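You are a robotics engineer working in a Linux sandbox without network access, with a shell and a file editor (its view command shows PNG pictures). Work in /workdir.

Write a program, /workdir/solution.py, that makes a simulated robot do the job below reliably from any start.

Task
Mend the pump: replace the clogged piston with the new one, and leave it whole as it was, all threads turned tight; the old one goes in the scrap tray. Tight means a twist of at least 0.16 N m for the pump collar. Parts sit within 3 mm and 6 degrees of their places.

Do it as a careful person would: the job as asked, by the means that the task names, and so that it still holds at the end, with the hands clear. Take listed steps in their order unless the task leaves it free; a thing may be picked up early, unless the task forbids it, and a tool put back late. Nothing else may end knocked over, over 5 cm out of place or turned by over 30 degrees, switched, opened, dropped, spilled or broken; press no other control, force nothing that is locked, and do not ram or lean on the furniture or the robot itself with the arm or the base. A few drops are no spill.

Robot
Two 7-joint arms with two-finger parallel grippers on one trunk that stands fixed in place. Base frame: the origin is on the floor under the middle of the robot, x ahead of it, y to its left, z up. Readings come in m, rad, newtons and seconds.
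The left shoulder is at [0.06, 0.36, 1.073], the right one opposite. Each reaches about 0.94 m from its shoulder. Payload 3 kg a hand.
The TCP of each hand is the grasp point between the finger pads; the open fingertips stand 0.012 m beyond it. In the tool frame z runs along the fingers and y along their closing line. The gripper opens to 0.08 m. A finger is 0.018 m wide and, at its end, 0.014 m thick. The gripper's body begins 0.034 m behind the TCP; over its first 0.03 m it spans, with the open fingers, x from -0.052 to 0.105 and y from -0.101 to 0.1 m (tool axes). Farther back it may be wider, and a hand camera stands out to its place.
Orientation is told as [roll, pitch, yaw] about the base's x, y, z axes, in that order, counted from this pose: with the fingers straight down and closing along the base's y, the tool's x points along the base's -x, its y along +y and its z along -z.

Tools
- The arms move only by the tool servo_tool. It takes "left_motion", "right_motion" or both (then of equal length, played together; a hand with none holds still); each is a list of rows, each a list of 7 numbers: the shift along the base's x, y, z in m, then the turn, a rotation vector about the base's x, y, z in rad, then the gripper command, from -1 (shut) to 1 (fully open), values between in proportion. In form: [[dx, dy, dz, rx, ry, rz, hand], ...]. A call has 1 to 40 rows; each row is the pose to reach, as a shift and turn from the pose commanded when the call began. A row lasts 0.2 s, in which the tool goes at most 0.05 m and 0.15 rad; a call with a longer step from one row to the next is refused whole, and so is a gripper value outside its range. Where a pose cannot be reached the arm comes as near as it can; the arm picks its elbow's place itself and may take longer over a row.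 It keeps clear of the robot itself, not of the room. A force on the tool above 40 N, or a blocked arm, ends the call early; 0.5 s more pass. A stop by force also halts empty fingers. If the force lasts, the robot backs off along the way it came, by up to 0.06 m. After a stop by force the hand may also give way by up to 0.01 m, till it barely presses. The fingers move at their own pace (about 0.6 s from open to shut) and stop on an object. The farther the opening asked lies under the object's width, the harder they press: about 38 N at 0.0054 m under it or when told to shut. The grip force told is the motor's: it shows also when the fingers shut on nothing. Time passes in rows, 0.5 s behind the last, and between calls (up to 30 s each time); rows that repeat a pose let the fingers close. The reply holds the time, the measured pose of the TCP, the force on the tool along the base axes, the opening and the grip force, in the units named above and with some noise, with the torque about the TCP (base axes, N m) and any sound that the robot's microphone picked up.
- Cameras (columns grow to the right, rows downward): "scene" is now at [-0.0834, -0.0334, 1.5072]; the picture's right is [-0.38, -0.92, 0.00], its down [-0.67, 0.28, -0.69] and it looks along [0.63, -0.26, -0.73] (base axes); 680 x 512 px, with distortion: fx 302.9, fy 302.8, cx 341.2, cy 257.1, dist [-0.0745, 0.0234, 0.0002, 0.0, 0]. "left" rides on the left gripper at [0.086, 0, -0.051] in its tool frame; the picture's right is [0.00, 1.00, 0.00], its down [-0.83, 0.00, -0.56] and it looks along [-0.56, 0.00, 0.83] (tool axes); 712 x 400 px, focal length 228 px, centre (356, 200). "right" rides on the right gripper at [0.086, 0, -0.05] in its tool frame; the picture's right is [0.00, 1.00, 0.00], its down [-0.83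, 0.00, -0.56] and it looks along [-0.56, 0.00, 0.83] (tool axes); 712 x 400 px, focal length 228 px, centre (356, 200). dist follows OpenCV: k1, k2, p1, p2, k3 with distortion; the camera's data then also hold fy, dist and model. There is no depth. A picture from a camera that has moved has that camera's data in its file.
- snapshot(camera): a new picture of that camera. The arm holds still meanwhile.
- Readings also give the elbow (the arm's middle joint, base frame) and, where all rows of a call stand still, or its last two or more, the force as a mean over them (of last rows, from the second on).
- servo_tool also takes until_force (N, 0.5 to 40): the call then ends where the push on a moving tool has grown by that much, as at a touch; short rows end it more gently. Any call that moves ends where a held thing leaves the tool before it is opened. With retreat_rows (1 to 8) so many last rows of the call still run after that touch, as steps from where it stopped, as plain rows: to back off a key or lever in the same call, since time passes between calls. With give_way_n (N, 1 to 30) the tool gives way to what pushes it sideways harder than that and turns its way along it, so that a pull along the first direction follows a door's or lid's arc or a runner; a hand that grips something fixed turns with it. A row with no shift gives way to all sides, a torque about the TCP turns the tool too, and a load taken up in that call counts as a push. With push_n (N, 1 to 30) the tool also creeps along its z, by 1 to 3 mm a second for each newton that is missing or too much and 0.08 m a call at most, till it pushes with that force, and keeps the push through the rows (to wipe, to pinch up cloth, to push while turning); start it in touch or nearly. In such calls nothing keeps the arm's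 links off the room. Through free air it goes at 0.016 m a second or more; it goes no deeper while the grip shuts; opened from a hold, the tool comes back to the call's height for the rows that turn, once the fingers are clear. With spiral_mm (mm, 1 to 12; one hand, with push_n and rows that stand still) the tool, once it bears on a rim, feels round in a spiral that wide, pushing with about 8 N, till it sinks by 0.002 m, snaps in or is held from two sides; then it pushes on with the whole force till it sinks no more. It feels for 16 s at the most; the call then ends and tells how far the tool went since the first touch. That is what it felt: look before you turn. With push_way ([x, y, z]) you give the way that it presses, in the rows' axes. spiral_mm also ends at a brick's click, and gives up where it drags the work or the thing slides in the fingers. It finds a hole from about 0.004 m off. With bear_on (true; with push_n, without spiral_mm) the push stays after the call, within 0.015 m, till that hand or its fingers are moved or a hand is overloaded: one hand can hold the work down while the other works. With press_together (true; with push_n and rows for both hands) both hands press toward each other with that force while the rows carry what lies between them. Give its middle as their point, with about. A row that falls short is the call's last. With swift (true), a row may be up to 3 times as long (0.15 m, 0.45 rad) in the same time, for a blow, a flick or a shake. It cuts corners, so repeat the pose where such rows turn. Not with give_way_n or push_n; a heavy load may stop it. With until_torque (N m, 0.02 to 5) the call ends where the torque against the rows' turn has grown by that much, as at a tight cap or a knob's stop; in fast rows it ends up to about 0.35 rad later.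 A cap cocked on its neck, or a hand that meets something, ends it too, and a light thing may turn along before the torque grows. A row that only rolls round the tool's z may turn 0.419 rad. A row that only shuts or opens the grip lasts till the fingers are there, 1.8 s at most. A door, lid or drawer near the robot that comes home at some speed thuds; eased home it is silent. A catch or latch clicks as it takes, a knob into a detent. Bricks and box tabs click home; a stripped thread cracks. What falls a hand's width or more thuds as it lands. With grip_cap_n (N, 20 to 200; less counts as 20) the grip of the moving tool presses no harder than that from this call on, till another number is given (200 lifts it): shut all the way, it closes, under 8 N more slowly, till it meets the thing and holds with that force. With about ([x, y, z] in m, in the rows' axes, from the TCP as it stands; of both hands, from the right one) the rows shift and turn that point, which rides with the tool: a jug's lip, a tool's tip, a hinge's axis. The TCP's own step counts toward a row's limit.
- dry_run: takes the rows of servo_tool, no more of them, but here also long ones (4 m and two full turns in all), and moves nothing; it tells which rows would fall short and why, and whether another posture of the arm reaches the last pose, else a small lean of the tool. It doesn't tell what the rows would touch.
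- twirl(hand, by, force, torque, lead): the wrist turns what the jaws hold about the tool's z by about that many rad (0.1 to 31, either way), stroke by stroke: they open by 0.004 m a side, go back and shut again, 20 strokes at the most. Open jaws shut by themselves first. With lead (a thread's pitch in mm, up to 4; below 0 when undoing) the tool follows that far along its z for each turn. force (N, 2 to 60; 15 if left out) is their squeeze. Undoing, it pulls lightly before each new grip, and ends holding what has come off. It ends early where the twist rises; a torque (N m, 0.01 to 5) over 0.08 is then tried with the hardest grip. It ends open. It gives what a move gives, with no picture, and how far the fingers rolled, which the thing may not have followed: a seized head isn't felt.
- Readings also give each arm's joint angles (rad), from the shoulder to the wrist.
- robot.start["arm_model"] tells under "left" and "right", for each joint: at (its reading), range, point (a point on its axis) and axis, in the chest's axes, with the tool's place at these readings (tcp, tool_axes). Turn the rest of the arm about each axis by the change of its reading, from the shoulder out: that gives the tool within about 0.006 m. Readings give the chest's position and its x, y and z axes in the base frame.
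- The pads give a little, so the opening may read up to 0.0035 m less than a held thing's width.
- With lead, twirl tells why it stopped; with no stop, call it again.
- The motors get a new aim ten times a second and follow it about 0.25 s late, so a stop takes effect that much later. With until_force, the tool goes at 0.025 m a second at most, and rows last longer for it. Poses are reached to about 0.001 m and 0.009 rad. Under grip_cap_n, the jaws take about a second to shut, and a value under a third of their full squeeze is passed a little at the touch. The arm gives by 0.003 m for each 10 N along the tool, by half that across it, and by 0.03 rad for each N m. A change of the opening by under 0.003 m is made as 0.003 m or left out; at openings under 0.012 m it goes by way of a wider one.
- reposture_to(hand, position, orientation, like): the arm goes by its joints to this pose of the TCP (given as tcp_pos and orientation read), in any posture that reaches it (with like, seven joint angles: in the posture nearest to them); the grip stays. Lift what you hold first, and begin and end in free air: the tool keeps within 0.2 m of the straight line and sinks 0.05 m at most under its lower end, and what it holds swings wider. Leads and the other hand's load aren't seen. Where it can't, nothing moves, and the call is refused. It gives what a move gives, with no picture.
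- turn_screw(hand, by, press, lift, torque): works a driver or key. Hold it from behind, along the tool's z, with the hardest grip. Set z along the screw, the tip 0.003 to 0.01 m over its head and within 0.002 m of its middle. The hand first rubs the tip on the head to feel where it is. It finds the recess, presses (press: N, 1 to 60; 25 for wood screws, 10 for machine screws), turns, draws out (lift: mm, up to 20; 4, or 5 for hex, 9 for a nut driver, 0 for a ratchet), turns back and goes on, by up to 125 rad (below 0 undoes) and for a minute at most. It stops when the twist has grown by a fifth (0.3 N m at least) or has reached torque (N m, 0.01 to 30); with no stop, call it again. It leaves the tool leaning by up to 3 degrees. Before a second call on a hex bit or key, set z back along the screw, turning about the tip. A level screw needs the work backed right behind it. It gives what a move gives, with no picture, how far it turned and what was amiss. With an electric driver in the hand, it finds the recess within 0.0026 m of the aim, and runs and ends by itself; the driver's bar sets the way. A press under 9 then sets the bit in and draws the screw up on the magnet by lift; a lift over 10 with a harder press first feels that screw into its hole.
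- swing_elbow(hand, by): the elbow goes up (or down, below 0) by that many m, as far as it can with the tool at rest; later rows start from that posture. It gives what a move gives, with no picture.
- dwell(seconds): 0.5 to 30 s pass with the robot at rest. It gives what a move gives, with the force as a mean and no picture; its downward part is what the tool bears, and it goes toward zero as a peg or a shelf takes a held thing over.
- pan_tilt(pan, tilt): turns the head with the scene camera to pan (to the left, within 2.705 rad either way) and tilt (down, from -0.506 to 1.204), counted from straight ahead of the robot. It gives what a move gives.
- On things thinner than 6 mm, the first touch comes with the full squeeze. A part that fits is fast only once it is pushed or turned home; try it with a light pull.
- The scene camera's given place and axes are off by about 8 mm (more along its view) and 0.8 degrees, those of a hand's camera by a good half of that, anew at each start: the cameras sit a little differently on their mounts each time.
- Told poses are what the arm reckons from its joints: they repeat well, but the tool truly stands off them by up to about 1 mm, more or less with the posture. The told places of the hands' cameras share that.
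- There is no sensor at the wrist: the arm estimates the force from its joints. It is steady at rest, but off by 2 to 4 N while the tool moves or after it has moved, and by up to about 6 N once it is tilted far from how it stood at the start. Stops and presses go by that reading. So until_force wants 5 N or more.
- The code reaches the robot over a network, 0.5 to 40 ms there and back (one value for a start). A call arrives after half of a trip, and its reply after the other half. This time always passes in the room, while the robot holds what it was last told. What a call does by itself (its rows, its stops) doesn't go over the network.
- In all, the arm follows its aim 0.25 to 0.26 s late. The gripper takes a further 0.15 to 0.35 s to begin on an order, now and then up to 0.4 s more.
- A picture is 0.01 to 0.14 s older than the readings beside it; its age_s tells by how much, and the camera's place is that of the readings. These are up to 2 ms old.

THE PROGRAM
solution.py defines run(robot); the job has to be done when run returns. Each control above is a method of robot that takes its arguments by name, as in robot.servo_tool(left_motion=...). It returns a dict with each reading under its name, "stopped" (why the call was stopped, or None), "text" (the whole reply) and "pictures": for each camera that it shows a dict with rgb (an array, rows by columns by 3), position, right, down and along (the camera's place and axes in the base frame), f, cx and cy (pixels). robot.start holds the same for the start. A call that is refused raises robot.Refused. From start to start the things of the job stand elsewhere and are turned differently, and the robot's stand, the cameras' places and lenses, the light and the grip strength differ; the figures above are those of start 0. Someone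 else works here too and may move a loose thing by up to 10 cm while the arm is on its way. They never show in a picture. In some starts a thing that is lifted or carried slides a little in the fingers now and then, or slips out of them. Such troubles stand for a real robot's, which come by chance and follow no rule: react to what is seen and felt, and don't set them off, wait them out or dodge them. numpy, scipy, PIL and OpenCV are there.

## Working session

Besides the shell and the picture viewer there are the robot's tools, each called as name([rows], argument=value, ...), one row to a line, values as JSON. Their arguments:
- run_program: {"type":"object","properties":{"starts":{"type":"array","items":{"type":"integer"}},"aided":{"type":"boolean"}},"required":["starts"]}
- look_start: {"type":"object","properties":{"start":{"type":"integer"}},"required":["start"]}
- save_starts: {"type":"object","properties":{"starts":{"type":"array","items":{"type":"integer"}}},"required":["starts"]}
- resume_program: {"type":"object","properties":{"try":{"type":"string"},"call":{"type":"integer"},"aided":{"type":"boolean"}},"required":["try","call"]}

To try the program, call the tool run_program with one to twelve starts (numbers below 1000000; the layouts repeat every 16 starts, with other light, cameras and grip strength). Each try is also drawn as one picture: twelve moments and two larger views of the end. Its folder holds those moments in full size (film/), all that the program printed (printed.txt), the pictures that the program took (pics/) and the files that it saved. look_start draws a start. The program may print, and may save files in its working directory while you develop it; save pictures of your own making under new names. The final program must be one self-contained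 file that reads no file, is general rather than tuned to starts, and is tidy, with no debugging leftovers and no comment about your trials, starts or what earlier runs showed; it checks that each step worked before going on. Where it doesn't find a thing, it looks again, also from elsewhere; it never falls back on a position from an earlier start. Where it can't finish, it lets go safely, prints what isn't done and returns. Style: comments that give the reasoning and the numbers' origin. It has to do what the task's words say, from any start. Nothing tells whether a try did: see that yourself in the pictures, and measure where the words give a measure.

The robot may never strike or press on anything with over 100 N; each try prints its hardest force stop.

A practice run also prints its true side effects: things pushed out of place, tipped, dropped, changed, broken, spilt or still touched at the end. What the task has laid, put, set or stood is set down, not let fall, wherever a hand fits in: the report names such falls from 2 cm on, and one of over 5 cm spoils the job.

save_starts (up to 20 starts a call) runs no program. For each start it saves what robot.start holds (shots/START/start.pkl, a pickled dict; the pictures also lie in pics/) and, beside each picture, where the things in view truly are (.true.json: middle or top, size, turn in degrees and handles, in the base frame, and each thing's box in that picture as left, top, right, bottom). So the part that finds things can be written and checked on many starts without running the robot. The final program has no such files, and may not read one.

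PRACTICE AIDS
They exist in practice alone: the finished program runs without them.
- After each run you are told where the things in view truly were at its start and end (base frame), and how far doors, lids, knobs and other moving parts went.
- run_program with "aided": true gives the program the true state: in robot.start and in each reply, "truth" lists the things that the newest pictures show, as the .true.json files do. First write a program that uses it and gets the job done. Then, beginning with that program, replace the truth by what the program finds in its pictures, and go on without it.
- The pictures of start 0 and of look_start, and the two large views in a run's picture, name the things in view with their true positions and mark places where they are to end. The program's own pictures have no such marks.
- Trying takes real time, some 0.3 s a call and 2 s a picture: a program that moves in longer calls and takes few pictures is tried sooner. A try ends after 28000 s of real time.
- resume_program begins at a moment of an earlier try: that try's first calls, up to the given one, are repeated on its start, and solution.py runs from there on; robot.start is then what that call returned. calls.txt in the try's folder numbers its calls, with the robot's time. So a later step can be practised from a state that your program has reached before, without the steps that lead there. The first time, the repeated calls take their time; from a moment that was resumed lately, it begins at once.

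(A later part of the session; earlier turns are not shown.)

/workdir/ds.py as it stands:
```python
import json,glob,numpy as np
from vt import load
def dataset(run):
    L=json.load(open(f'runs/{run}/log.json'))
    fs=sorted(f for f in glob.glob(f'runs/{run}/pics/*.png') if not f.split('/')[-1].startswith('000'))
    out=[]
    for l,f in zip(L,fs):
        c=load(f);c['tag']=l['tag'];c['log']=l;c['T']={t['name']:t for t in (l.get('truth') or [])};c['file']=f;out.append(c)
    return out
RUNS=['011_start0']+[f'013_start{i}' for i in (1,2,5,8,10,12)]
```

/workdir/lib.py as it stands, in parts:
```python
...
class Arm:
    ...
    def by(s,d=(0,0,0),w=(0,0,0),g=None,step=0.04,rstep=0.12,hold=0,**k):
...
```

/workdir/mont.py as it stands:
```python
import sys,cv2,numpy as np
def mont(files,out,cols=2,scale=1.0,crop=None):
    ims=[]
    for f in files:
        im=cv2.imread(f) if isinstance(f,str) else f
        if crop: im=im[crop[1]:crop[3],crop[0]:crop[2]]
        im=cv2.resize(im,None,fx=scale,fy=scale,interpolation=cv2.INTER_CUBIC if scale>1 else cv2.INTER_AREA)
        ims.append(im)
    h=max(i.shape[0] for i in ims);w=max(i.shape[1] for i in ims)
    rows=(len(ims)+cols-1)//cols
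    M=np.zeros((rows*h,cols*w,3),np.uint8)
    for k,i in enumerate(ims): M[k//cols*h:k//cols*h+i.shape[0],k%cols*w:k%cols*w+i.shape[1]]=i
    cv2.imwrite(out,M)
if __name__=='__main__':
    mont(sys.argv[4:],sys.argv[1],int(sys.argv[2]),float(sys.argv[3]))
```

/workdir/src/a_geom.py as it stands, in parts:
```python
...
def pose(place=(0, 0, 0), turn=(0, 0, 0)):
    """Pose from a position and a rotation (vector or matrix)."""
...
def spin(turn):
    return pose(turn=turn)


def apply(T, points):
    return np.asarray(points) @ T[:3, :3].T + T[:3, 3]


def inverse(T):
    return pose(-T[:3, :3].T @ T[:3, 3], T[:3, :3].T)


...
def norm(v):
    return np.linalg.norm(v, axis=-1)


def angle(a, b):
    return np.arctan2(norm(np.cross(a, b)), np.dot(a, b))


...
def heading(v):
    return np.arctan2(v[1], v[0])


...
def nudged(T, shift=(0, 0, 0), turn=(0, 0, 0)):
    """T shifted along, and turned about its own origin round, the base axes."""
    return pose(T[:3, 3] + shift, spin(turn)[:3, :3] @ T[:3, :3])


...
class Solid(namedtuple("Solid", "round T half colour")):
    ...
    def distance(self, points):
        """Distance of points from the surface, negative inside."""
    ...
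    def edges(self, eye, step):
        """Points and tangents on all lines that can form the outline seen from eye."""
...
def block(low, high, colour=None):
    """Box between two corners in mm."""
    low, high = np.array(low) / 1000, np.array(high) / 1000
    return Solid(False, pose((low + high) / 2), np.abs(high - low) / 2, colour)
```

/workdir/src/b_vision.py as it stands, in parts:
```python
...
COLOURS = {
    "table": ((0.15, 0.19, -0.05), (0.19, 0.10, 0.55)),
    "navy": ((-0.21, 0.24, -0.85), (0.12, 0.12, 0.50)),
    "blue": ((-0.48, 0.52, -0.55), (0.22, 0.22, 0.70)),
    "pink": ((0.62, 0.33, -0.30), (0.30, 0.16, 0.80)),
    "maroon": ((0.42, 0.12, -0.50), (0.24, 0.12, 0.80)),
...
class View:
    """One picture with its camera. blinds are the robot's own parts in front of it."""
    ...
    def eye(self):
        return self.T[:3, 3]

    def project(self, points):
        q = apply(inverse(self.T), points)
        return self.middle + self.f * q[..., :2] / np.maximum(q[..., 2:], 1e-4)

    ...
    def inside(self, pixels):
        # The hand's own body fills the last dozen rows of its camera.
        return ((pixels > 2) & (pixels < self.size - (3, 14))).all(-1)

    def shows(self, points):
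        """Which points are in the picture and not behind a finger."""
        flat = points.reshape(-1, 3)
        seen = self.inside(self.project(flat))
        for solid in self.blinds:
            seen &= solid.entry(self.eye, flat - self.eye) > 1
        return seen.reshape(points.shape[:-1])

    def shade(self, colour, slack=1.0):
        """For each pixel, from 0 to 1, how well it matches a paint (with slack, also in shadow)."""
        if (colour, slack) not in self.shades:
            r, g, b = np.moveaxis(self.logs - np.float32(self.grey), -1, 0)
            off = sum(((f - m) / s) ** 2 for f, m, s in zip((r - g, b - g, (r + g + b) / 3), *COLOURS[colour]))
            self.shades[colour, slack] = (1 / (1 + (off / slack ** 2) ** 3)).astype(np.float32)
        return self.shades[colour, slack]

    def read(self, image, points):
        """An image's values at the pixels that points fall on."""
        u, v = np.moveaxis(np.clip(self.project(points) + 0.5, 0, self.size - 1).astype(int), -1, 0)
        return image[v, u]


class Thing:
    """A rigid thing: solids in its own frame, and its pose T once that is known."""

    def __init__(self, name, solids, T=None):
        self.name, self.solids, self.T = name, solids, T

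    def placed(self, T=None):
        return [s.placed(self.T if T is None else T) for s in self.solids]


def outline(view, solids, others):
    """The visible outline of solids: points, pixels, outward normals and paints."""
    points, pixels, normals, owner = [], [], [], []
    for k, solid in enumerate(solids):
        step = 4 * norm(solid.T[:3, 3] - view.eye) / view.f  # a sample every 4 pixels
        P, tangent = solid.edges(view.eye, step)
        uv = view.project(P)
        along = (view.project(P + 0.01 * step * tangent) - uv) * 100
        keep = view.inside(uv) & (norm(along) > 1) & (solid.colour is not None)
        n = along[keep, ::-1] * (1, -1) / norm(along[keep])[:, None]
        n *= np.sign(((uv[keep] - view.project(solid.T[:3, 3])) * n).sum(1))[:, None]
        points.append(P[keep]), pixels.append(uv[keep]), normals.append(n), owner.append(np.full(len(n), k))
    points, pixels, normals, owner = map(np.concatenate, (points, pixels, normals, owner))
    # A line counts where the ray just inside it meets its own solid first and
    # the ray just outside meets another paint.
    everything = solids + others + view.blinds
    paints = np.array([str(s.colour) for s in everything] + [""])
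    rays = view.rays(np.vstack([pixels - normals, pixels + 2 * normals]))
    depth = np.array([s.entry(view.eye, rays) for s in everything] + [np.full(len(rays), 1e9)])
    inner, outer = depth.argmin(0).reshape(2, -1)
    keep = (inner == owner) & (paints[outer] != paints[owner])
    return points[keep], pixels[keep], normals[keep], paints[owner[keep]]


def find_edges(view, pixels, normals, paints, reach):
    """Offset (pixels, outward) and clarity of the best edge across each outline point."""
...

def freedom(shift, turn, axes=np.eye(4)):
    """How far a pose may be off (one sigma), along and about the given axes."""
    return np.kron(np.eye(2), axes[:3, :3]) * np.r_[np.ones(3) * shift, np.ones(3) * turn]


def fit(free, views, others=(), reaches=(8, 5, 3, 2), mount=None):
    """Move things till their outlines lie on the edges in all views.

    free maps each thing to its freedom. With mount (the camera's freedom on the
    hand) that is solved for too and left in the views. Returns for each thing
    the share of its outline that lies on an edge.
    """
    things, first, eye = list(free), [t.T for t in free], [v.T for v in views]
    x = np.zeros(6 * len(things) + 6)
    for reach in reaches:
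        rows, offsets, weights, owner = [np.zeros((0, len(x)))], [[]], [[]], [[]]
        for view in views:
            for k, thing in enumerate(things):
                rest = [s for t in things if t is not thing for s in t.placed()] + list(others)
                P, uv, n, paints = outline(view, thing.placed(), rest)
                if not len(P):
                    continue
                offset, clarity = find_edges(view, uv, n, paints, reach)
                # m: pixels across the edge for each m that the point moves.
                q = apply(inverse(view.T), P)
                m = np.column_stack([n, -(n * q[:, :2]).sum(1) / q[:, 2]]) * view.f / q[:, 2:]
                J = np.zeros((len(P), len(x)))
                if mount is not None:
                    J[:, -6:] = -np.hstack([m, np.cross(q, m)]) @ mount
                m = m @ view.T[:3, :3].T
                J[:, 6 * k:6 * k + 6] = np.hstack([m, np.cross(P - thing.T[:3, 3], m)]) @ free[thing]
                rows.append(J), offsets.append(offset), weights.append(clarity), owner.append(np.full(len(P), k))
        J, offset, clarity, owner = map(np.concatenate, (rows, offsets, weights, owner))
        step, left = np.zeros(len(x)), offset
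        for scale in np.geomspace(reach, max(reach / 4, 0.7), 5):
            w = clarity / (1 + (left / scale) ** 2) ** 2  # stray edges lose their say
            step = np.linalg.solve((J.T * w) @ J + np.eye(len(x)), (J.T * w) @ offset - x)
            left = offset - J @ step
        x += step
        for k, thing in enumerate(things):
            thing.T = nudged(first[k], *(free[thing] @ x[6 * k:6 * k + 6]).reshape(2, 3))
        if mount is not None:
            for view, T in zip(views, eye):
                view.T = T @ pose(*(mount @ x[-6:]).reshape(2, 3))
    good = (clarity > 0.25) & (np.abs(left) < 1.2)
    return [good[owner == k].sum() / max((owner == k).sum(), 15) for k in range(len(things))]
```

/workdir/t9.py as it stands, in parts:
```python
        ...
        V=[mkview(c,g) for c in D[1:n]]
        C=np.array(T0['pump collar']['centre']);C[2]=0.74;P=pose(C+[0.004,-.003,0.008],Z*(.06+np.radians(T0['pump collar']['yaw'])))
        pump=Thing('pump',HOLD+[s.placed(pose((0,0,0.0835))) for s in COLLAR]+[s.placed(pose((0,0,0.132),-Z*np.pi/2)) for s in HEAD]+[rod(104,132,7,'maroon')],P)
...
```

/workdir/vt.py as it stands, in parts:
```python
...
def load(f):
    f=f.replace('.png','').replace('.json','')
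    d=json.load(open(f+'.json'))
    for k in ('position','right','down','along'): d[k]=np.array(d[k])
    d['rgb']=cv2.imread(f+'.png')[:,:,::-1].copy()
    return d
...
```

View /workdir/v/a.png

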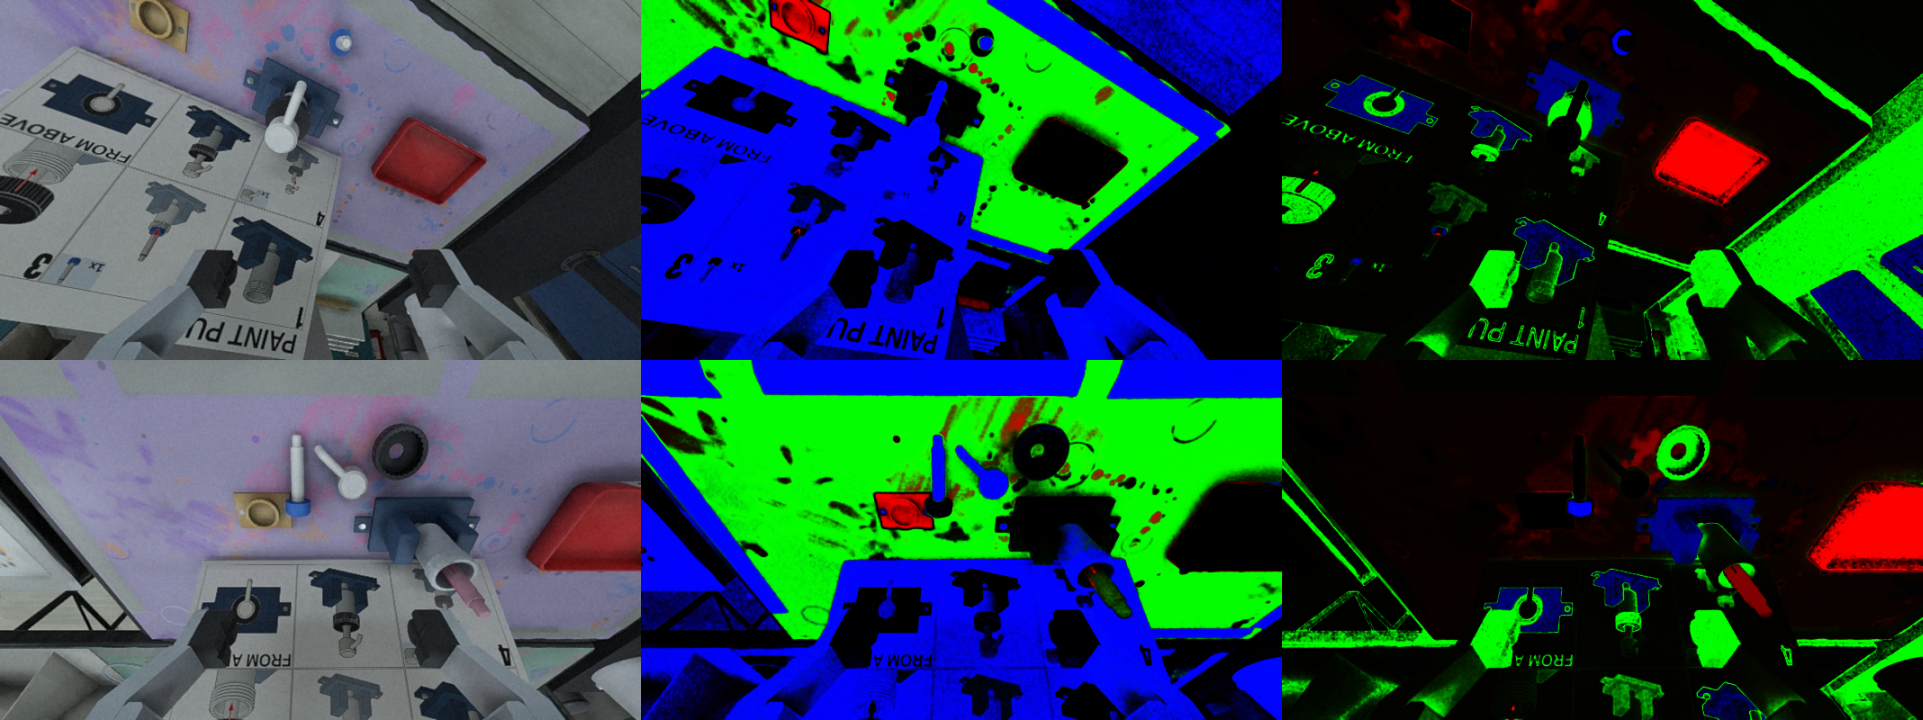

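```bash
cd /workdir; python3 - <<'E'
s=open('src/b_vision.py').read()
s=s.replace('''            off = sum(((f - m) / s) ** 2 for f, m, s in zip((r - g, b - g, (r + g + b) / 3), *COLOURS[colour]))
''','''            tone = r - g, b - g, np.maximum((r + g + b) / 3, -1.3)  # darker than the collar is all one
            off = sum(((f - m) / s) ** 2 for f, m, s in zip(tone, *COLOURS[colour]))
''')
s=s.replace('''        # The hand's own body fills the last dozen rows of its camera.
        return ((pixels > 2) & (pixels < self.size - (3, 14))).all(-1)''','''        return ((pixels > 2) & (pixels < self.size - 3)).all(-1)''')
s=s.replace('''    def shows(self, points):
        """Which points are in the picture and not behind a finger."""''','''    def shows(self, points, others=()):
        """Which points are in the picture and hidden neither by the hand nor by others."""''').replace("for solid in self.blinds:\n","for solid in self.blinds + list(others):\n")
a=s.index("class Thing:");b=s.index("def outline(")
s=s[:a]+s[b:]
open('src/b_vision.py','w').write(s)
E
cat > src/a_things.py <<'E'


# ----------------------------------------------------------------------------
# The things of the job and the hand. Sizes (mm) are the parts' own, measured
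# from close pictures; each thing's origin is the middle of its underside.
# ----------------------------------------------------------------------------
class Thing:
    """A rigid thing: solids in its own frame, and its pose T once that is known.

    The first solid is the one that it is looked for by. rests are the ways it
    can lie on a flat top, each as (lean of its axis, turn about that axis).
    """

    def __init__(self, name, solids, rests=((0, 0),), T=None):
        self.name, self.solids, self.rests, self.T = name, solids, rests, T

    def placed(self, T=None):
        return [s.placed(self.T if T is None else T) for s in self.solids]

    def skin(self, step=0.006):
        """Points on the edges of all its solids, in its own frame."""
        return np.vstack([s.edges(s.T[:3, 3] + eye, step)[0] for s in self.solids for eye in (X, Y)])


def piston(foot, stem):
    return [rod(0, 15, 15.1, foot), rod(15, 73, 7.1, stem), rod(73, 83.8, 5, stem), rod(83.8, 85, 3.8, stem)]


HEAD = [rod(0, 20.8, 16.1, "white"), rod(20.8, 24, 13.6, "white"),
        rod((10, 0, 17), (47, 0, 17), 4.5, "white"), rod((46, 0, 17), (52.2, 0, 8), 4.5, "white")]
COLLAR = [rod(0, 17, 26.3, "dark"), rod(17, 20, 26.7, "dark")]
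HOLDER = [block((-60.7, -40.5, 0), (60.7, 40.5, 6), "navy"), block((-82.6, -12.3, 0), (82.6, 12.3, 1.5), "navy"),
          block((21, -20.3, 6), (41.6, 20.3, 59.5), "navy"), block((-41.6, -20.3, 6), (-21, 20.3, 59.5), "navy"),
          rod(32, 87, 20.4, "white"), rod(87, 97.5, 22.2, "white")]
TRAY = [block((-82, -56, 0), (82, 56, 4), "red"),
        block((-85, -60, 4), (85, -54, 28), "red"), block((-85, 54, 4), (85, 60, 28), "red"),
        block((-85, -54, 4), (-79, 54, 28), "red"), block((79, -54, 4), (85, 54, 28), "red")]
CUP = [rod(2, 11, 20, "brass"), block((-31, -23, 0), (31, 23, 2), "brass")]

# Heights (m) over the table: where each part's underside sits in the whole pump,
# the rim of the barrel, and the length of a piston.
PISTON_SEAT, COLLAR_SEAT, HEAD_SEAT, RIM, PISTON_LENGTH = 0.058, 0.0835, 0.132, 0.1005, 0.085
PALM, FINGERTIP, FULLY_OPEN = 0.034, 0.012, 0.08  # from the robot's data sheet


def hand_solids(opening):
    """The hand in the tool frame: pads, fingers, body, camera and wrist."""
    gap = 500 * opening
    pads = [block((-9, s * gap, -3), (9, s * (gap + 15), 12), "dark") for s in (-1, 1)]
    fingers = [rod((0, s * (gap + 14), -3), (0, s * (gap + 31), -40), 10, "white") for s in (-1, 1)]
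    return pads + fingers + [block((-52, -101, -110), (33, 101, -34)), block((33, -22, -130), (112, 22, -36)),
                             rod(-110, -290, 65)]
E
cat >> src/b_vision.py <<'E'


def grid(*axes):
    return np.stack(np.meshgrid(*axes, indexing="ij"), -1).reshape(-1, len(axes))


def ring(radius, n=8, z=0.0):
    a = np.arange(n) * 2 * np.pi / n
    return np.column_stack([radius * np.cos(a), radius * np.sin(a), np.full(n, z)])


def peaks(places, scores, apart, count):
    """Indices of the best scores whose places are some way apart."""
    scores, found = scores.copy(), []
    while len(found) < count and scores.max() > 0:
        found.append(scores.argmax())
        scores[norm(places - places[found[-1]]) < apart] = 0
    return found


def agreement(views, scores, seen):
    """Mean score over the views that show a place; few views count for less."""
    return (np.array(scores) * seen).sum(0) / (np.sum(seen, 0) + 0.15 * len(views))


def paint_match(views, marks, places, turn, others=()):
    """How well all marks (paint: points) show their paint, for a thing at each of places."""
    scores = [np.prod([view.read(view.shade(paint), places[:, None] + apply(turn, points)).mean(1)
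                       for paint, points in marks.items()], 0) ** (1 / len(marks)) for view in views]
    return agreement(views, scores, [view.shows(places, others) for view in views])


def search_pump(views, table):
    """Rough pose of the holder, anywhere in the right arm's reach, and its score.

    The leaflet shows drawings of the same pump; only the real one has table all
    round it and stays in one place from view to view.
    """
    marks = {"navy": grid((-0.05, 0.05), (-0.03, 0, 0.03), (0.004,)), "dark": ring(0.021, 6, 0.095),
             "table": np.vstack([grid((-0.075, 0.075), (-0.035, 0.035), (0,)), grid((-0.04, 0.04), (-0.052, 0.052), (0,))])}
    places = grid(np.arange(0.35, 0.95, 0.008), np.arange(-0.75, 0.35, 0.008), table + np.array([-0.02, 0, 0.02]))
    places = places[np.argsort(-paint_match(views, {"dark": marks["dark"]}, places, spin(0 * Z)))[:6000]]
    turns = [spin(a * Z) for a in np.arange(-90, 90, 7.5) * np.pi / 180]
    scores = np.array([paint_match(views, marks, places, turn) for turn in turns])
    k, i = np.unravel_index(scores.argmax(), scores.shape)
    return nudged(turns[k], places[i]), scores.max()


def search(thing, views, places, others):
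    """Look for a thing resting at one of places on the table. Sets its pose; returns the fit's score."""
    key, skin = thing.solids[0], thing.skin()
    middle, size = key.T[:3, 3], key.half[:2].max()
    marks = {}
    for s in thing.solids:
        long = np.eye(3)[s.half.argmax()] * s.half.max()
        points = ring(0.65 * size, 6) if s is key and s.round else np.outer((-0.6, 0, 0.6), long)
        marks[s.colour] = np.vstack([marks.get(s.colour, np.zeros((0, 3))), apply(s.T, points) - middle])
    # First: patches of the right paint and size that stand out from what is round them.
    spots, scores = places + 0.013 * Z, []
    for view in views:
        inner = spots[:, None] + ring(0.6 * key.half[:2].min(), 6)
        tone = view.read(view.logs, inner).mean(1, keepdims=True)
        contrast = np.minimum(norm(view.read(view.logs, spots[:, None] + ring(1.2 * size + 0.012)) - tone) / 0.2, 1)
        scores.append(view.read(view.shade(key.colour), inner).mean(1) * contrast.mean(1) ** 2)
    scores = agreement(views, scores, [view.shows(spots, others) for view in views])
    # Then at each patch: the likeliest ways of lying, each laid on the edges.
    best, best_score = None, 0
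    for i in peaks(places, scores * (scores > 0.4 * scores.max()), 0.025, 4):
        near = places[i] + grid(*[np.arange(-0.009, 0.01, 0.003)] * 2, (0,))
        for lean, roll in thing.rests:
            tries = []
            for way in np.arange(0, 2 * np.pi, 0.2):
                turn = spin(way * Z) @ spin(lean * Y) @ spin(roll * Z)
                raised = near + (apply(turn, middle)[2] - apply(turn, skin)[:, 2].min()) * Z
                match = paint_match(views, marks, raised, turn, others)
                # Of the places that match about equally well, the middle one.
                tries.append((match.max(), nudged(turn, raised[match >= 0.97 * match.max()].mean(0)) @ pose(-middle)))
            thing.T = max(tries, key=lambda t: t[0])[1]
            fit({thing: freedom((0.006, 0.006, 0.002), (0.05, 0.05, 0.2))}, views, others, (8, 5, 3))
            score = likeness(thing, views, others)
            if score > best_score:
                best, best_score = thing.T, score
    thing.T = best
    return best_score


def likeness(thing, views, others):
    """From 0 to 1: how surely the views show the thing at its pose."""
    return fit({thing: freedom(0, 0)}, views, others, (2,))[0]


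def search_leaflet(views, frame):
    """The leaflet that leans beside the pump, as a solid, or None.

    Its face is the plane on which all views show the same print.
    """
    face = grid(np.linspace(-0.09, 0.09, 37), np.linspace(0.03, 0.2, 35), (0,))
    prints = [cv2.GaussianBlur(view.logs.mean(2), (0, 0), 1.5) for view in views]

    def plane(way, off, lean):
        return frame @ spin(way * Z) @ pose(off * Y, (np.pi / 2 - lean) * X)

    def sameness(guess):
        points = apply(plane(*guess), face)
        rows = np.array([v.read(p, points) for v, p in zip(views, prints) if v.inside(v.project(points)).mean() > 0.8])
        if len(rows) < 3:
            return 0
        rows -= rows.mean(1, keepdims=True)
        rows /= norm(rows)[:, None] + 1e-9
        return (norm(rows.sum(0)) ** 2 - len(rows)) / (len(rows) * (len(rows) - 1))

    best = max(grid((0, np.pi), np.arange(0.04, 0.2, 0.008), np.arange(0.2, 0.8, 0.08)), key=sameness)
    for step in (1, 0.5, 0.25):
        best = max(best + step * grid(*[np.arange(-2, 3)] * 3) * (0.03, 0.004, 0.03), key=sameness)
    if sameness(best) < 0.35:
        return None
    # It reaches along its foot to where the table shows again.
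    along = np.arange(-0.4, 0.401, 0.01)
    foot = apply(plane(*best), grid(along, (0.012,), (0,)))
    table = np.array([view.read(view.shade("table"), foot) * view.shows(foot) for view in views]).max(0) > 0.6
    ends = along[table & (along < -0.05)].max(initial=-0.4), along[table & (along > 0.05)].min(initial=0.4)
    return block((1000 * ends[0], -20, -200), (1000 * ends[1], 330, 0)).placed(plane(*best))
E
cat > dv.py <<'E'
for _f in ('a_geom','a_things','b_vision'): exec(open(f'src/{_f}.py').read())
from ds import *
from mont import mont
import time
np.set_printoptions(precision=2,suppress=True,linewidth=220)
R0=np.diag([-1.,1,-1])
def toolT(l): return pose(l['tcp'],Rotation.from_euler('xyz',l['ori']).as_matrix()@R0)
def draw(view,rgb,things,centre,half=80,s=4,others=(),extra=(),gamma=0.8):
    u,v=view.project(np.array(centre)) if len(centre)==3 else centre
    hx,hy=(half,half) if np.isscalar(half) else half
    u0,v0=int(u-hx),int(v-hy)
    M=np.array([[s,0,-s*u0+(s-1)/2],[0,s,-s*v0+(s-1)/2]],float)
    im=cv2.warpAffine((255*(rgb[:,:,::-1]/255.)**gamma).astype(np.uint8),M,(int(2*hx*s),int(2*hy*s)),flags=cv2.INTER_CUBIC)
    def dots(uv,col):
        for p in uv@M[:,:2].T+M[:,2]:
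            if np.abs(p).max()<1e4: cv2.circle(im,(int(p[0]*16),int(p[1]*16)),20 if s>1.5 else 12,col,-1,cv2.LINE_AA,4)
    for t in things:
        rest=[x for o in things if o is not t for x in o.placed()]+list(others)
        P,uv,n,pa=outline(view,t.placed(),rest)
        if not len(P): continue
        off,cl=find_edges(view,uv,n,pa,2);g=(cl>0.25)&(np.abs(off)<1.2)
        dots(uv[g],(0,255,0));dots(uv[~g],(0,0,255))
    for x in extra: dots(view.project(x.edges(view.eye,0.004)[0]),(0,255,255))
    return im
def grey_of(cs):
    o=[]
    for c in cs:
        L=np.log(c['rgb']+8.);p=np.median(np.r_[L[325:350,185:205].reshape(-1,3),L[325:350,507:527].reshape(-1,3)],0);o.append(p-p.mean()+np.percentile(L.mean(2),75))
    return np.median(o,0)
def mkview(c,grey,mount=np.eye(4)):
    T=toolT(c['log']);v=View(c,grey,mount,[s.placed(T) for s in hand_solids(c['log']['op'])[:5]]);v.c=c;v.tool=T;return v
def calib(r):
    D=dataset(r);T0={}
    for c in D[:8]: T0.update(c['T'])
    g=grey_of(D[1:8]);V=[mkview(c,g) for c in D[1:8]]
    C=np.array(T0['pump collar']['centre']);C[2]=0.74;P=pose(C,Z*np.radians(T0['pump collar']['yaw']))
    pump=Thing('pump',HOLDER+[s.placed(pose((0,0,0.0835))) for s in COLLAR]+[s.placed(pose((0,0,0.132),-Z*np.pi/2)) for s in HEAD]+[rod(104,132,7,'maroon')],T=P)
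    q=fit({pump:freedom((.01,.01,.01),(0,0,.05))},V,reaches=(16,12,8,5,3,2,2),mount=freedom(.006,.008))
    M=inverse(V[0].told)@V[0].T
    return D,g,M,pump,C,V
E
cat > t11.py <<'E'
exec(open('dv.py').read())
import pickle
for s in list(range(16))+[29,45]:
    st=pickle.load(open(f'shots/{s}/start.pkl','rb'));V=[]
    for h in ('right','left'):
        c=dict(st['pictures'][h]);c['log']=dict(tcp=st[h+'_tcp_pos'],ori=st[h+'_orientation'],op=.08);V.append(mkview(c,grey_of([c])))
    T={}
    for k in ('scene','right','left'):
        for t in json.load(open(f'shots/{s}/pics/000_{k}.true.json'))['things']: T[t['name']]=t
    t=time.time();P,sc=search_pump(V,0.74);C=T['pump collar'];print(s,(P[:3,3]-[*C['centre'][:2],.74])*1000,round(np.degrees(heading(P[:3,0]))-C['yaw']),round(sc,2),round(time.time()-t,1))
ims=[]
for r in RUNS:
    D,g,M,pump,C,V=calib(r);t=time.time()
    lf=search_leaflet(V[:4],pump.T);print(r,'leaflet',(inverse(pump.T)@lf.T)[:3,3],lf.half,round(time.time()-t,1))
    others=pump.placed()+[lf];places=apply(pump.T,grid(np.arange(-.42,.42,.005),np.arange(-.22,.2,.005),(0,)))
    T0={}
    for c in D[:8]: T0.update(c['T'])
    P=((0,0),(1.68,0));TH=[]
    for nm,sol,rests in (('scrap tray',TRAY,((0,0),)),('cup',CUP,((0,0),)),('new piston',piston('blue','white'),P),('clogged piston',piston('pink','maroon'),P),('collar',COLLAR,((0,0),(np.pi/2,0))),('head',HEAD,((0,0),(np.pi,0)))):
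        th=Thing(nm,sol,rests);t=time.time();sc=search(th,V[:4],places,others)
        print('   ',nm,round(sc,2),th.T is not None and (th.T[:3,3]*1000-(np.array(T0[nm]['centre'])*1000 if nm in T0 else pump.T[:3,3]*1000),round(np.degrees(angle(th.T[:3,2],Z)))),round(time.time()-t,1))
        if sc>.6: others+=th.placed();TH.append(th)
    if len(ims)<6: ims.append(draw(V[2],V[2].c['rgb'],TH,(356,200),(356,200),1.2,extra=[lf]))
mont(ims,'v/a.png',2)
E
python3 t11.py
```

```text
0 [  8.  -4. -20.] 0 0.54 0.5
1 [ 0. -4.  0.] -7 0.66 0.5
2 [ 2. -4.  0.] 0 0.7 0.5
3 [ -6.   0. -20.] 23 0.58 0.5
4 [-6. -4.  0.] -7 0.54 0.5
5 [ 2. -2.  0.] 0 0.6 0.5
6 [-5. -3.  0.] 0 0.7 0.5
7 [  2.  -4. -20.] 0 0.64 0.5
8 [ -6. -10.   0.] 0 0.56 0.5
9 [2. 4. 0.] -7 0.65 0.5
10 [ 2. -4.  0.] 0 0.71 0.4
11 [2. 2. 0.] 0 0.66 0.5
12 [ 10.   4. -20.] 38 0.54 0.5
13 [  2.   4. -20.] 0 0.56 0.5
14 [2. 8. 0.] 38 0.59 0.5
15 [2. 6. 0.] 0 0.62 0.5
29 [-6. -4.  0.] 0 0.64 0.5
45 [-14.  -4.  20.] 0 0.64 0.4
011_start0 leaflet [-0.08  0.26  0.08] [0.22 0.18 0.1 ] 0.3
    scrap tray 0.83 (array([ -2.08,  -1.25, -16.49]), 2) 0.7
    cup 0.67 (array([199.03, -20.33,   2.37]), 8) 0.7
    new piston 0.89 (array([  2.12,  -1.76, -41.48]), 0) 0.5
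    clogged piston 0.42 (array([  61.12, -132.  ,  -84.85]), 100) 1.5
    collar 0.27 (array([-126.39, -194.3 ,   27.49]), 90) 1.3
    head 0.51 (array([ 406.63, -153.1 ,   22.93]), 178) 1.4
013_start1 leaflet [-0.06  0.25  0.08] [0.19 0.18 0.1 ] 0.4
    scrap tray 0.83 (array([-12.68,  -0.66, -18.77]), 6) 0.7
    cup 0.64 (array([196.04, -18.26,  -0.37]), 1) 0.7
    new piston 0.92 (array([ -0.15,  -2.2 , -40.38]), 0) 0.5
    clogged piston 0.48 (array([-35.03, -61.5 , -99.28]), 3) 1.5
    collar 0.68 (array([ 6.08, 39.01, 26.67]), 93) 1.3
    head 0.48 (array([-115.13,   97.79,   22.87]), 176) 1.5
013_start2 leaflet [-0.1   0.25  0.08] [0.17 0.18 0.1 ] 0.3
    scrap tray 0.51 (array([ 17.09, -13.88, -15.9 ]), 3) 0.8
    cup 0.66 (array([ 126.08, -155.29,    1.26]), 6) 0.6
    new piston 0.96 (array([  5.28,  -1.63, -42.04]), 1) 0.5
    clogged piston 0.44 (array([-248.72,   80.11,  -98.45]), 4) 1.1
    collar 0.32 (array([-383.45,  120.  ,   28.4 ]), 93) 1.2
    head 0.63 (array([-35.89, 176.98,   1.23]), 1) 1.3
013_start5 leaflet [0.1  0.23 0.09] [0.23 0.18 0.1 ] 0.4
    scrap tray 0.78 (array([ -3.06,  -0.17, -15.94]), 1) 0.7
    cup 0.43 (array([189.28, -16.89,  -3.75]), 9) 0.7
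    new piston 0.93 (array([ -1.54,  -1.84, -41.47]), 0) 0.5
    clogged piston 0.51 (array([ 73.28,  29.22, -99.41]), 3) 1.4
    collar 0.72 (array([ 3.46, 38.85, 26.36]), 94) 1.2
    head 0.67 (array([10.12, 71.89, 23.32]), 179) 1.4
013_start8 leaflet [-0.07  0.25  0.08] [0.15 0.18 0.1 ] 0.3
    scrap tray 0.82 (array([ -0.49,   0.6 , -16.06]), 1) 0.7
    cup 0.68 (array([205.84, -18.54,   1.67]), 4) 0.7
    new piston 0.94 (array([  1.51,   0.32, -41.17]), 0) 0.5
    clogged piston 0.52 (array([  69.35, -121.24,  -84.56]), 99) 1.5
    collar 0.44 (array([183.07, 154.81,  28.59]), 90) 1.4
    head 0.62 (array([ 85.23, 166.44,  24.29]), 179) 1.4
013_start10 leaflet [-0.09  0.26  0.07] [0.15 0.18 0.1 ] 0.4
    scrap tray 0.51 (array([-21.63,  23.35, -16.21]), 2) 0.8
    cup 0.61 (array([ 124.25, -153.85,    1.81]), 4) 0.6
    new piston 0.93 (array([  0.78,  -2.52, -41.62]), 1) 0.4
    clogged piston 0.41 (array([  -3.95,  -99.75, -100.29]), 6) 1.3
    collar 0.34 (array([-395.37,  121.41,   28.11]), 89) 1.1
    head 0.53 (array([ 28.24, 126.15,  24.4 ]), 178) 1.2
013_start12 leaflet [-0.08  0.25  0.08] [0.22 0.18 0.1 ] 0.4
    scrap tray 0.84 (array([ -3.11,  -0.43, -16.07]), 2) 0.7
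    cup 0.63 (array([212.99, -25.73,  -1.08]), 1) 0.7
    new piston 0.92 (array([  0.38,  -1.47, -41.4 ]), 0) 0.5
    clogged piston 0.39 (array([-237.63, -123.03,  -98.7 ]), 4) 1.5
    collar 0.55 (array([10.93, 37.36, 26.45]), 93) 1.3
    head 0.37 (array([ 147.66, -157.07,   24.05]), 178) 1.4
```

View /workdir/v/a.png

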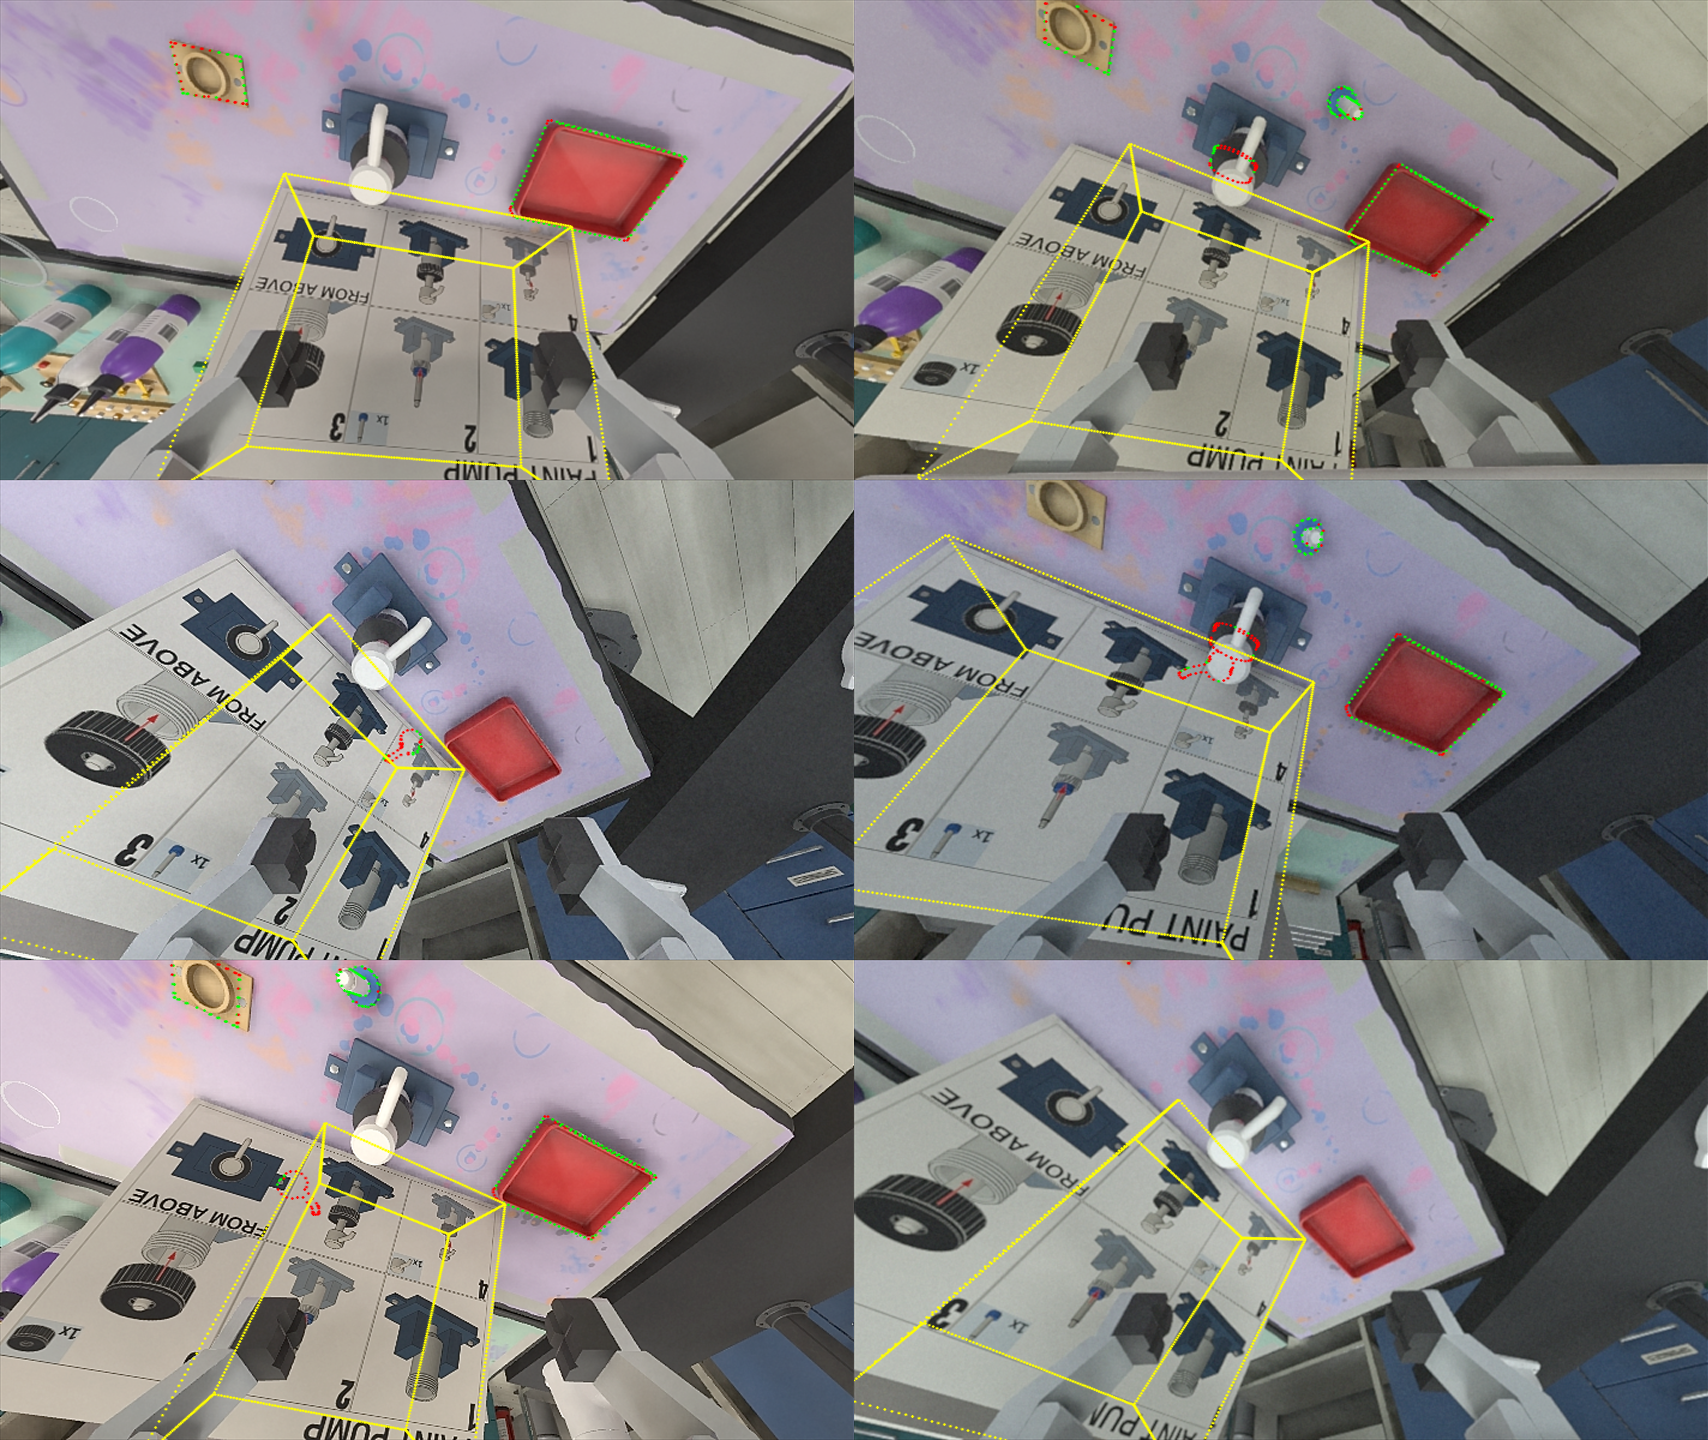

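```bash
cd /workdir; python3 - <<'E'
s=open('src/b_vision.py').read()
a=s.index("def search(thing");b=s.index("def search_leaflet")
s=s[:a]+'''def likeness(thing, views, others):
    """From 0 to 1: the share of its outline that lies on an edge with the right paint within."""
    marks = []
    for view in views:
        _, uv, n, paints = outline(view, thing.placed(), list(others))
        if len(uv):
            offset, clarity = find_edges(view, uv, n, paints, 3)
            u, v = np.clip(uv + (offset[:, None] - 2.5) * n + 0.5, 0, view.size - 1).astype(int).T
            paint = np.array([view.shade(p, 1.3)[j, i] for p, i, j in zip(paints, u, v)])
            marks += list(paint * np.minimum(clarity / 0.4, 1) * (np.abs(offset) < 1.6))
    return np.sum(marks) / max(len(marks), 25)


def hole_shows(thing, views):
    """Contrast of the collar's hole or the head's socket: their outlines hardly tell top from bottom."""
    contrasts = [0]
    for view in views if thing.hole is not None else ():
        points = apply(thing.T, np.vstack([ring(0.002, 4, thing.hole), ring(0.012, 8, thing.hole)]))
        if view.shows(points).all() and (thing.hole > 0 or apply(inverse(thing.T), view.eye)[2] < 0):
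            tone = view.read(view.logs, points).mean(1)
            contrasts.append(min(abs(tone[:4].mean() - np.median(tone[4:])), 0.6))
    return np.sum(contrasts) / len(views)


def search(thing, views, places, others):
    """Look for a thing resting at one of places on the table. Sets its pose; returns its likeness."""
    key, skin = thing.solids[0], thing.skin()
    middle, size = key.T[:3, 3], key.half[:2].max()
    marks = {}
    for s in thing.solids:
        long = np.eye(3)[s.half.argmax()] * s.half.max()
        points = ring(0.65 * size, 6) if s is key and s.round else np.outer((-0.85, 0, 0.85), long)
        marks[s.colour] = np.vstack([marks.get(s.colour, np.zeros((0, 3))), apply(s.T, points) - middle])
    # First: patches of the right paint and size that stand out from what is round them.
    spots, scores = places + 0.013 * Z, []
    for view in views:
        inner = spots[:, None] + ring(0.7 * key.half[:2].min(), 6)
        tone = view.read(view.logs, inner).mean(1, keepdims=True)
        contrast = np.minimum(norm(view.read(view.logs, spots[:, None] + ring(1.1 * size + 0.012)) - tone) / 0.2, 1)
        scores.append(view.read(view.shade(key.colour), inner).mean(1) * contrast.mean(1) ** 2)
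    scores = agreement(views, scores, [view.shows(spots, others) for view in views])
    # Then at each patch: for each way of lying the likeliest heading, laid on the edges.
    found = [(0, 0, None)]
    for i in peaks(places, scores * (scores > 0.4 * scores.max()), 0.025, 4):
        near = places[i] + grid(*[np.linspace(-1, 1, 9) * max(0.01, 0.35 * size)] * 2, (0,))
        for lean, roll in thing.rests:
            tries = []
            for way in np.arange(0, 2 * np.pi, 0.2):
                turn = spin(way * Z) @ spin(lean * Y) @ spin(roll * Z)
                raised = near + (apply(turn, middle)[2] - apply(turn, skin)[:, 2].min()) * Z
                match = paint_match(views, marks, raised, turn, others)
                # Of the places that match about equally well, the middle one.
                tries.append((match.max(), nudged(turn, raised[match >= 0.97 * match.max()].mean(0)) @ pose(-middle)))
            tries.sort(key=lambda t: -t[0])
            for _, thing.T in tries[:1] if lean in (0, np.pi) else tries[:8:2]:
                fit({thing: thing.leeway(0.006, 0.2)}, views, others, (12, 8, 5, 3))
                score = likeness(thing, views, others)
                found.append((score * (1 + 0.4 * hole_shows(thing, views)), score, thing.T))
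    _, score, thing.T = max(found, key=lambda f: f[0])
    return score


'''+s[b:]
s=s.replace('''    foot = apply(plane(*best), grid(along, (0.012,), (0,)))
    table = np.array([view.read(view.shade("table"), foot) * view.shows(foot) for view in views]).max(0) > 0.6
''','''    foot = apply(plane(*best), grid(along, (0.03,), (0,)))
    table = agreement(views, [v.read(v.shade("table"), foot) for v in views], [v.shows(foot) for v in views]) > 0.5
''')
s=s.replace('''    good = (clarity > 0.25) & (np.abs(left) < 1.2)
    return [good[owner == k].sum() / max((owner == k).sum(), 15) for k in range(len(things))]
''','')
s=s.replace("rows, offsets, weights, owner = [np.zeros((0, len(x)))], [[]], [[]], [[]]","rows, offsets, weights = [np.zeros((0, len(x)))], [[]], [[]]").replace(", weights.append(clarity), owner.append(np.full(len(P), k))",", weights.append(clarity)").replace("J, offset, clarity, owner = map(np.concatenate, (rows, offsets, weights, owner))","J, offset, clarity = map(np.concatenate, (rows, offsets, weights))")
s=s.replace('''is solved for too and left in the views. Returns for each thing
    the share of its outline that lies on an edge.''','''is solved for too and left in the views.''')
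a=s.index("def freedom(");b=s.index("def fit(")
fr=s[a:b];s=s[:a]+s[b:]
open('src/b_vision.py','w').write(s)
s=open('src/a_things.py').read()
s=s.replace("class Thing:",fr+"class Thing:")
s=s.replace('''    can lie on a flat top, each as (lean of its axis, turn about that axis).
''','''    can lie on a flat top, each as (lean of its axis, turn about that axis).
    hole is the height of the face that has a hole in its middle.
''').replace('''rests=((0, 0),), T=None):
        self.name, self.solids, self.rests, self.T = name, solids, rests, T
''','''rests=((0, 0),), hole=None, T=None):
        self.name, self.solids, self.rests, self.hole, self.T = name, solids, rests, hole, T

    def leeway(self, shift, turn):
        """Freedom of a resting thing: along and round on the top, hardly up or over."""
        tipped = 0.005 if abs(self.T[2, 2]) > 0.999 else 0.08
        return freedom((shift, shift, 0.0005 + 0.03 * tipped), (tipped, tipped, turn))
''')
s=s.replace("CUP = [rod(2, 11, 20, \"brass\"), block((-31, -23, 0), (31, 23, 2), \"brass\")]","CUP = [rod(2, 11, 20, \"brass\"), block((-30, -26, 0), (30, 26, 2), \"brass\")]")
open('src/a_things.py','w').write(s)
E
cat >> dv.py <<'E'
def THINGS():
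    P=((0,0),(1.68,0))
    return [Thing('scrap tray',TRAY),Thing('cup',CUP),Thing('new piston',piston('blue','white'),P),Thing('clogged piston',piston('pink','maroon'),P),Thing('pump collar',COLLAR,((0,0),(np.pi,0),(np.pi/2,0)),0.0185),Thing('pump head',HEAD,((0,0),(np.pi,0),(np.pi/2,1.33),(np.pi/2,-1.33)),0)]
MID={'scrap tray':(0,0,.015),'new piston':(0,0,.0425),'clogged piston':(0,0,.0425),'pump collar':(0,0,.01),'pump head':(.02,0,.012),'cup':(0,0,0)}
E
cat > t11.py <<'E'
exec(open('dv.py').read())
ims=[]
for r in RUNS:
    D,g,M,pump,C,V=calib(r);t=time.time()
    lf=search_leaflet(V[:4],pump.T);print(r,'leaflet',(inverse(pump.T)@lf.T)[:3,3],lf.half,round(likeness(pump,V,[]),2))
    G={c['tag']:c for c in D}
    sets=[(V[:4],pump.placed(),D[:8])]
    if r in('013_start5','013_start12'): sets+=[([mkview(G[t],g,M) for t in ts],[s.placed(pump.T) for s in HOLDER],[G[t] for t in ts]) for ts in (('end',),('collar_done',))]
    elif r in ('013_start1','013_start8'): sets+=[([mkview(G[t],g,M) for t in ts],[s.placed(pump.T) for s in HOLDER],[G[t] for t in ts]) for ts in (('new_far','old_parked'),)]
    for VV,others,DD in sets:
        others=others+[lf];places=apply(pump.T,grid(np.arange(-.42,.42,.005),np.arange(-.19,.2,.005),(0,)))
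        places=places[np.min([s.distance(places+.03*Z) for s in others],0)>.008]
        T0={}
        for c in DD: T0.update(c['T'])
        o='';TH=[]
        for th in THINGS():
            nm=th.name;t=time.time();sc=search(th,VV,places,others)
            if th.T is None: o+=f' | {nm} none';continue
            e=apply(th.T,MID[nm])*1000-(np.array(T0[nm]['centre'])*1000 if nm in T0 else pump.T[:3,3]*1000)
            o+=f' | {nm[-6:]} {sc:.2f} {np.round(e).astype(int) if norm(e)<20 or sc>.45 else "-"} {np.degrees(angle(th.T[:3,2],Z)):.0f}/{T0.get(nm,{}).get("tilt")}'
            if sc>.55: others+=th.placed();TH.append(th)
        print(o)
    if len(ims)<6: ims.append(draw(VV[0],VV[0].c['rgb'],TH,(356,200),(356,200),1.2,extra=[lf]))
mont(ims,'v/a.png',2)
E
python3 t11.py
```

```text
011_start0 leaflet [-0.08  0.26  0.08] [0.22 0.18 0.1 ] 0.88
 | p tray 0.78 [-2 -2  0] 0/0 | cup 0.82 [197 -19  -1] 0/None | piston 0.86 [ 2 -2  1] 0/0 | piston 0.31 - 102/0 | collar 0.38 - 103/0 | p head 0.60 [ 428 -129 -129] 88/0
013_start1 leaflet [-0.02  0.25  0.08] [0.22 0.18 0.1 ] 0.9
 | p tray 0.78 [-2 -2  1] 0/0 | cup 0.80 [197 -20  -1] 0/None | piston 0.85 [ 0 -2  2] 0/0 | piston 0.30 - 85/0 | collar 0.42 - 78/0 | p head 0.63 [  50 -135 -140] 96/0
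 | p tray 0.70 [ 0 -2  2] 0/0 | cup 0.05 - 0/None | piston 0.84 [ 0 -2  2] 0/0 | piston 0.78 [ 0 -1 -1] 0/0 | collar 0.96 [ 0 -2  2] 0/0 | p head 0.77 [-2 -3  2] 0/0
013_start2 leaflet [-0.05  0.25  0.08] [0.22 0.18 0.1 ] 0.9
 | p tray 0.81 [2 1 0] 0/0 | cup 0.85 [ 126 -153   -1] 0/None | piston 0.89 [ 4 -1  1] 0/0 | piston 0.31 - 97/0 | collar 0.50 [-392  141  -65] 94/0 | p head 0.69 [ -70  267 -138] 93/0
013_start5 leaflet [0.1  0.23 0.09] [0.23 0.18 0.1 ] 0.87
 | p tray 0.71 [-3  0  0] 0/0 | cup 0.82 [197 -20  -1] 0/None | piston 0.86 [-1 -2  1] 0/0 | piston 0.32 - 97/0 | collar 0.44 - 104/0 | p head 0.72 [  13  111 -136] 93/0
 | p tray 0.63 [-42  -1   0] 0/0 | cup 0.73 [204 -20   0] 0/None | piston 0.87 [-1 -3 -2] 98/98 | piston 0.39 - 0/0 | collar 0.87 [-2 -2  0] 0/180 | p head 0.91 [-1 -2  0] 0/0
 | p tray 0.68 [-2  0  0] 0/0 | cup 0.68 [197 -20   0] 0/None | piston 0.79 [-1 -1  0] 101/98 | piston 0.31 - 95/0 | collar 0.87 [-1 -2  0] 0/180 | p head 0.63 [372 191   0] 90/0
013_start8 leaflet [0.01 0.25 0.08] [0.22 0.18 0.1 ] 0.86
 | p tray 0.80 [0 0 0] 0/0 | cup 0.57 [192 -25   0] 0/None | piston 0.84 [1 0 1] 0/0 | piston 0.37 - 100/0 | collar 0.40 - 102/0 | p head 0.74 [ -84  140 -135] 92/0
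 | p tray 0.80 [1 1 0] 0/0 | cup 0.20 - 0/None | piston 0.90 [1 1 1] 0/0 | piston 0.81 [ 1  2 -3] 0/0 | collar 0.95 [2 0 0] 0/0 | p head 0.82 [ 3 -2  1] 0/0
013_start10 leaflet [-0.01  0.26  0.07] [0.24 0.18 0.1 ] 0.85
 | p tray 0.82 [0 1 0] 0/0 | cup 0.81 [ 124 -153   -1] 0/None | piston 0.86 [ 0 -2  1] 0/0 | piston 0.31 - 105/0 | collar 0.57 [-393  139  -66] 80/0 | p head 0.61 [  19  190 -135] 94/0
013_start12 leaflet [-0.08  0.25  0.08] [0.22 0.18 0.1 ] 0.9
 | p tray 0.83 [-3 -1  0] 0/0 | cup 0.79 [197 -20  -1] 0/None | piston 0.85 [ 0 -1  1] 0/0 | piston 0.26 - 100/0 | collar 0.47 [ -74 -182  -71] 102/0 | p head 0.59 [ 383 -142 -131] 180/0
 | p tray 0.92 [-35  -1   1] 0/0 | cup 0.73 [196 -19   0] 0/None | piston 0.89 [-1 -1  1] 93/98 | piston 0.68 [-9  1 -2] 0/0 | collar 0.49 [-63  41 -66] 92/0 | p head 0.96 [-1 -1  1] 180/180
 | p tray 0.65 [-2 -1  1] 0/0 | cup 0.47 [193 -25   0] 0/None | piston 0.89 [-1  0 -1] 96/95 | piston 0.26 [-7  1 -2] 0/0 | collar 0.66 [  8  54 -68] 91/0 | p head 0.57 [510 -24  -1] 95/0
```

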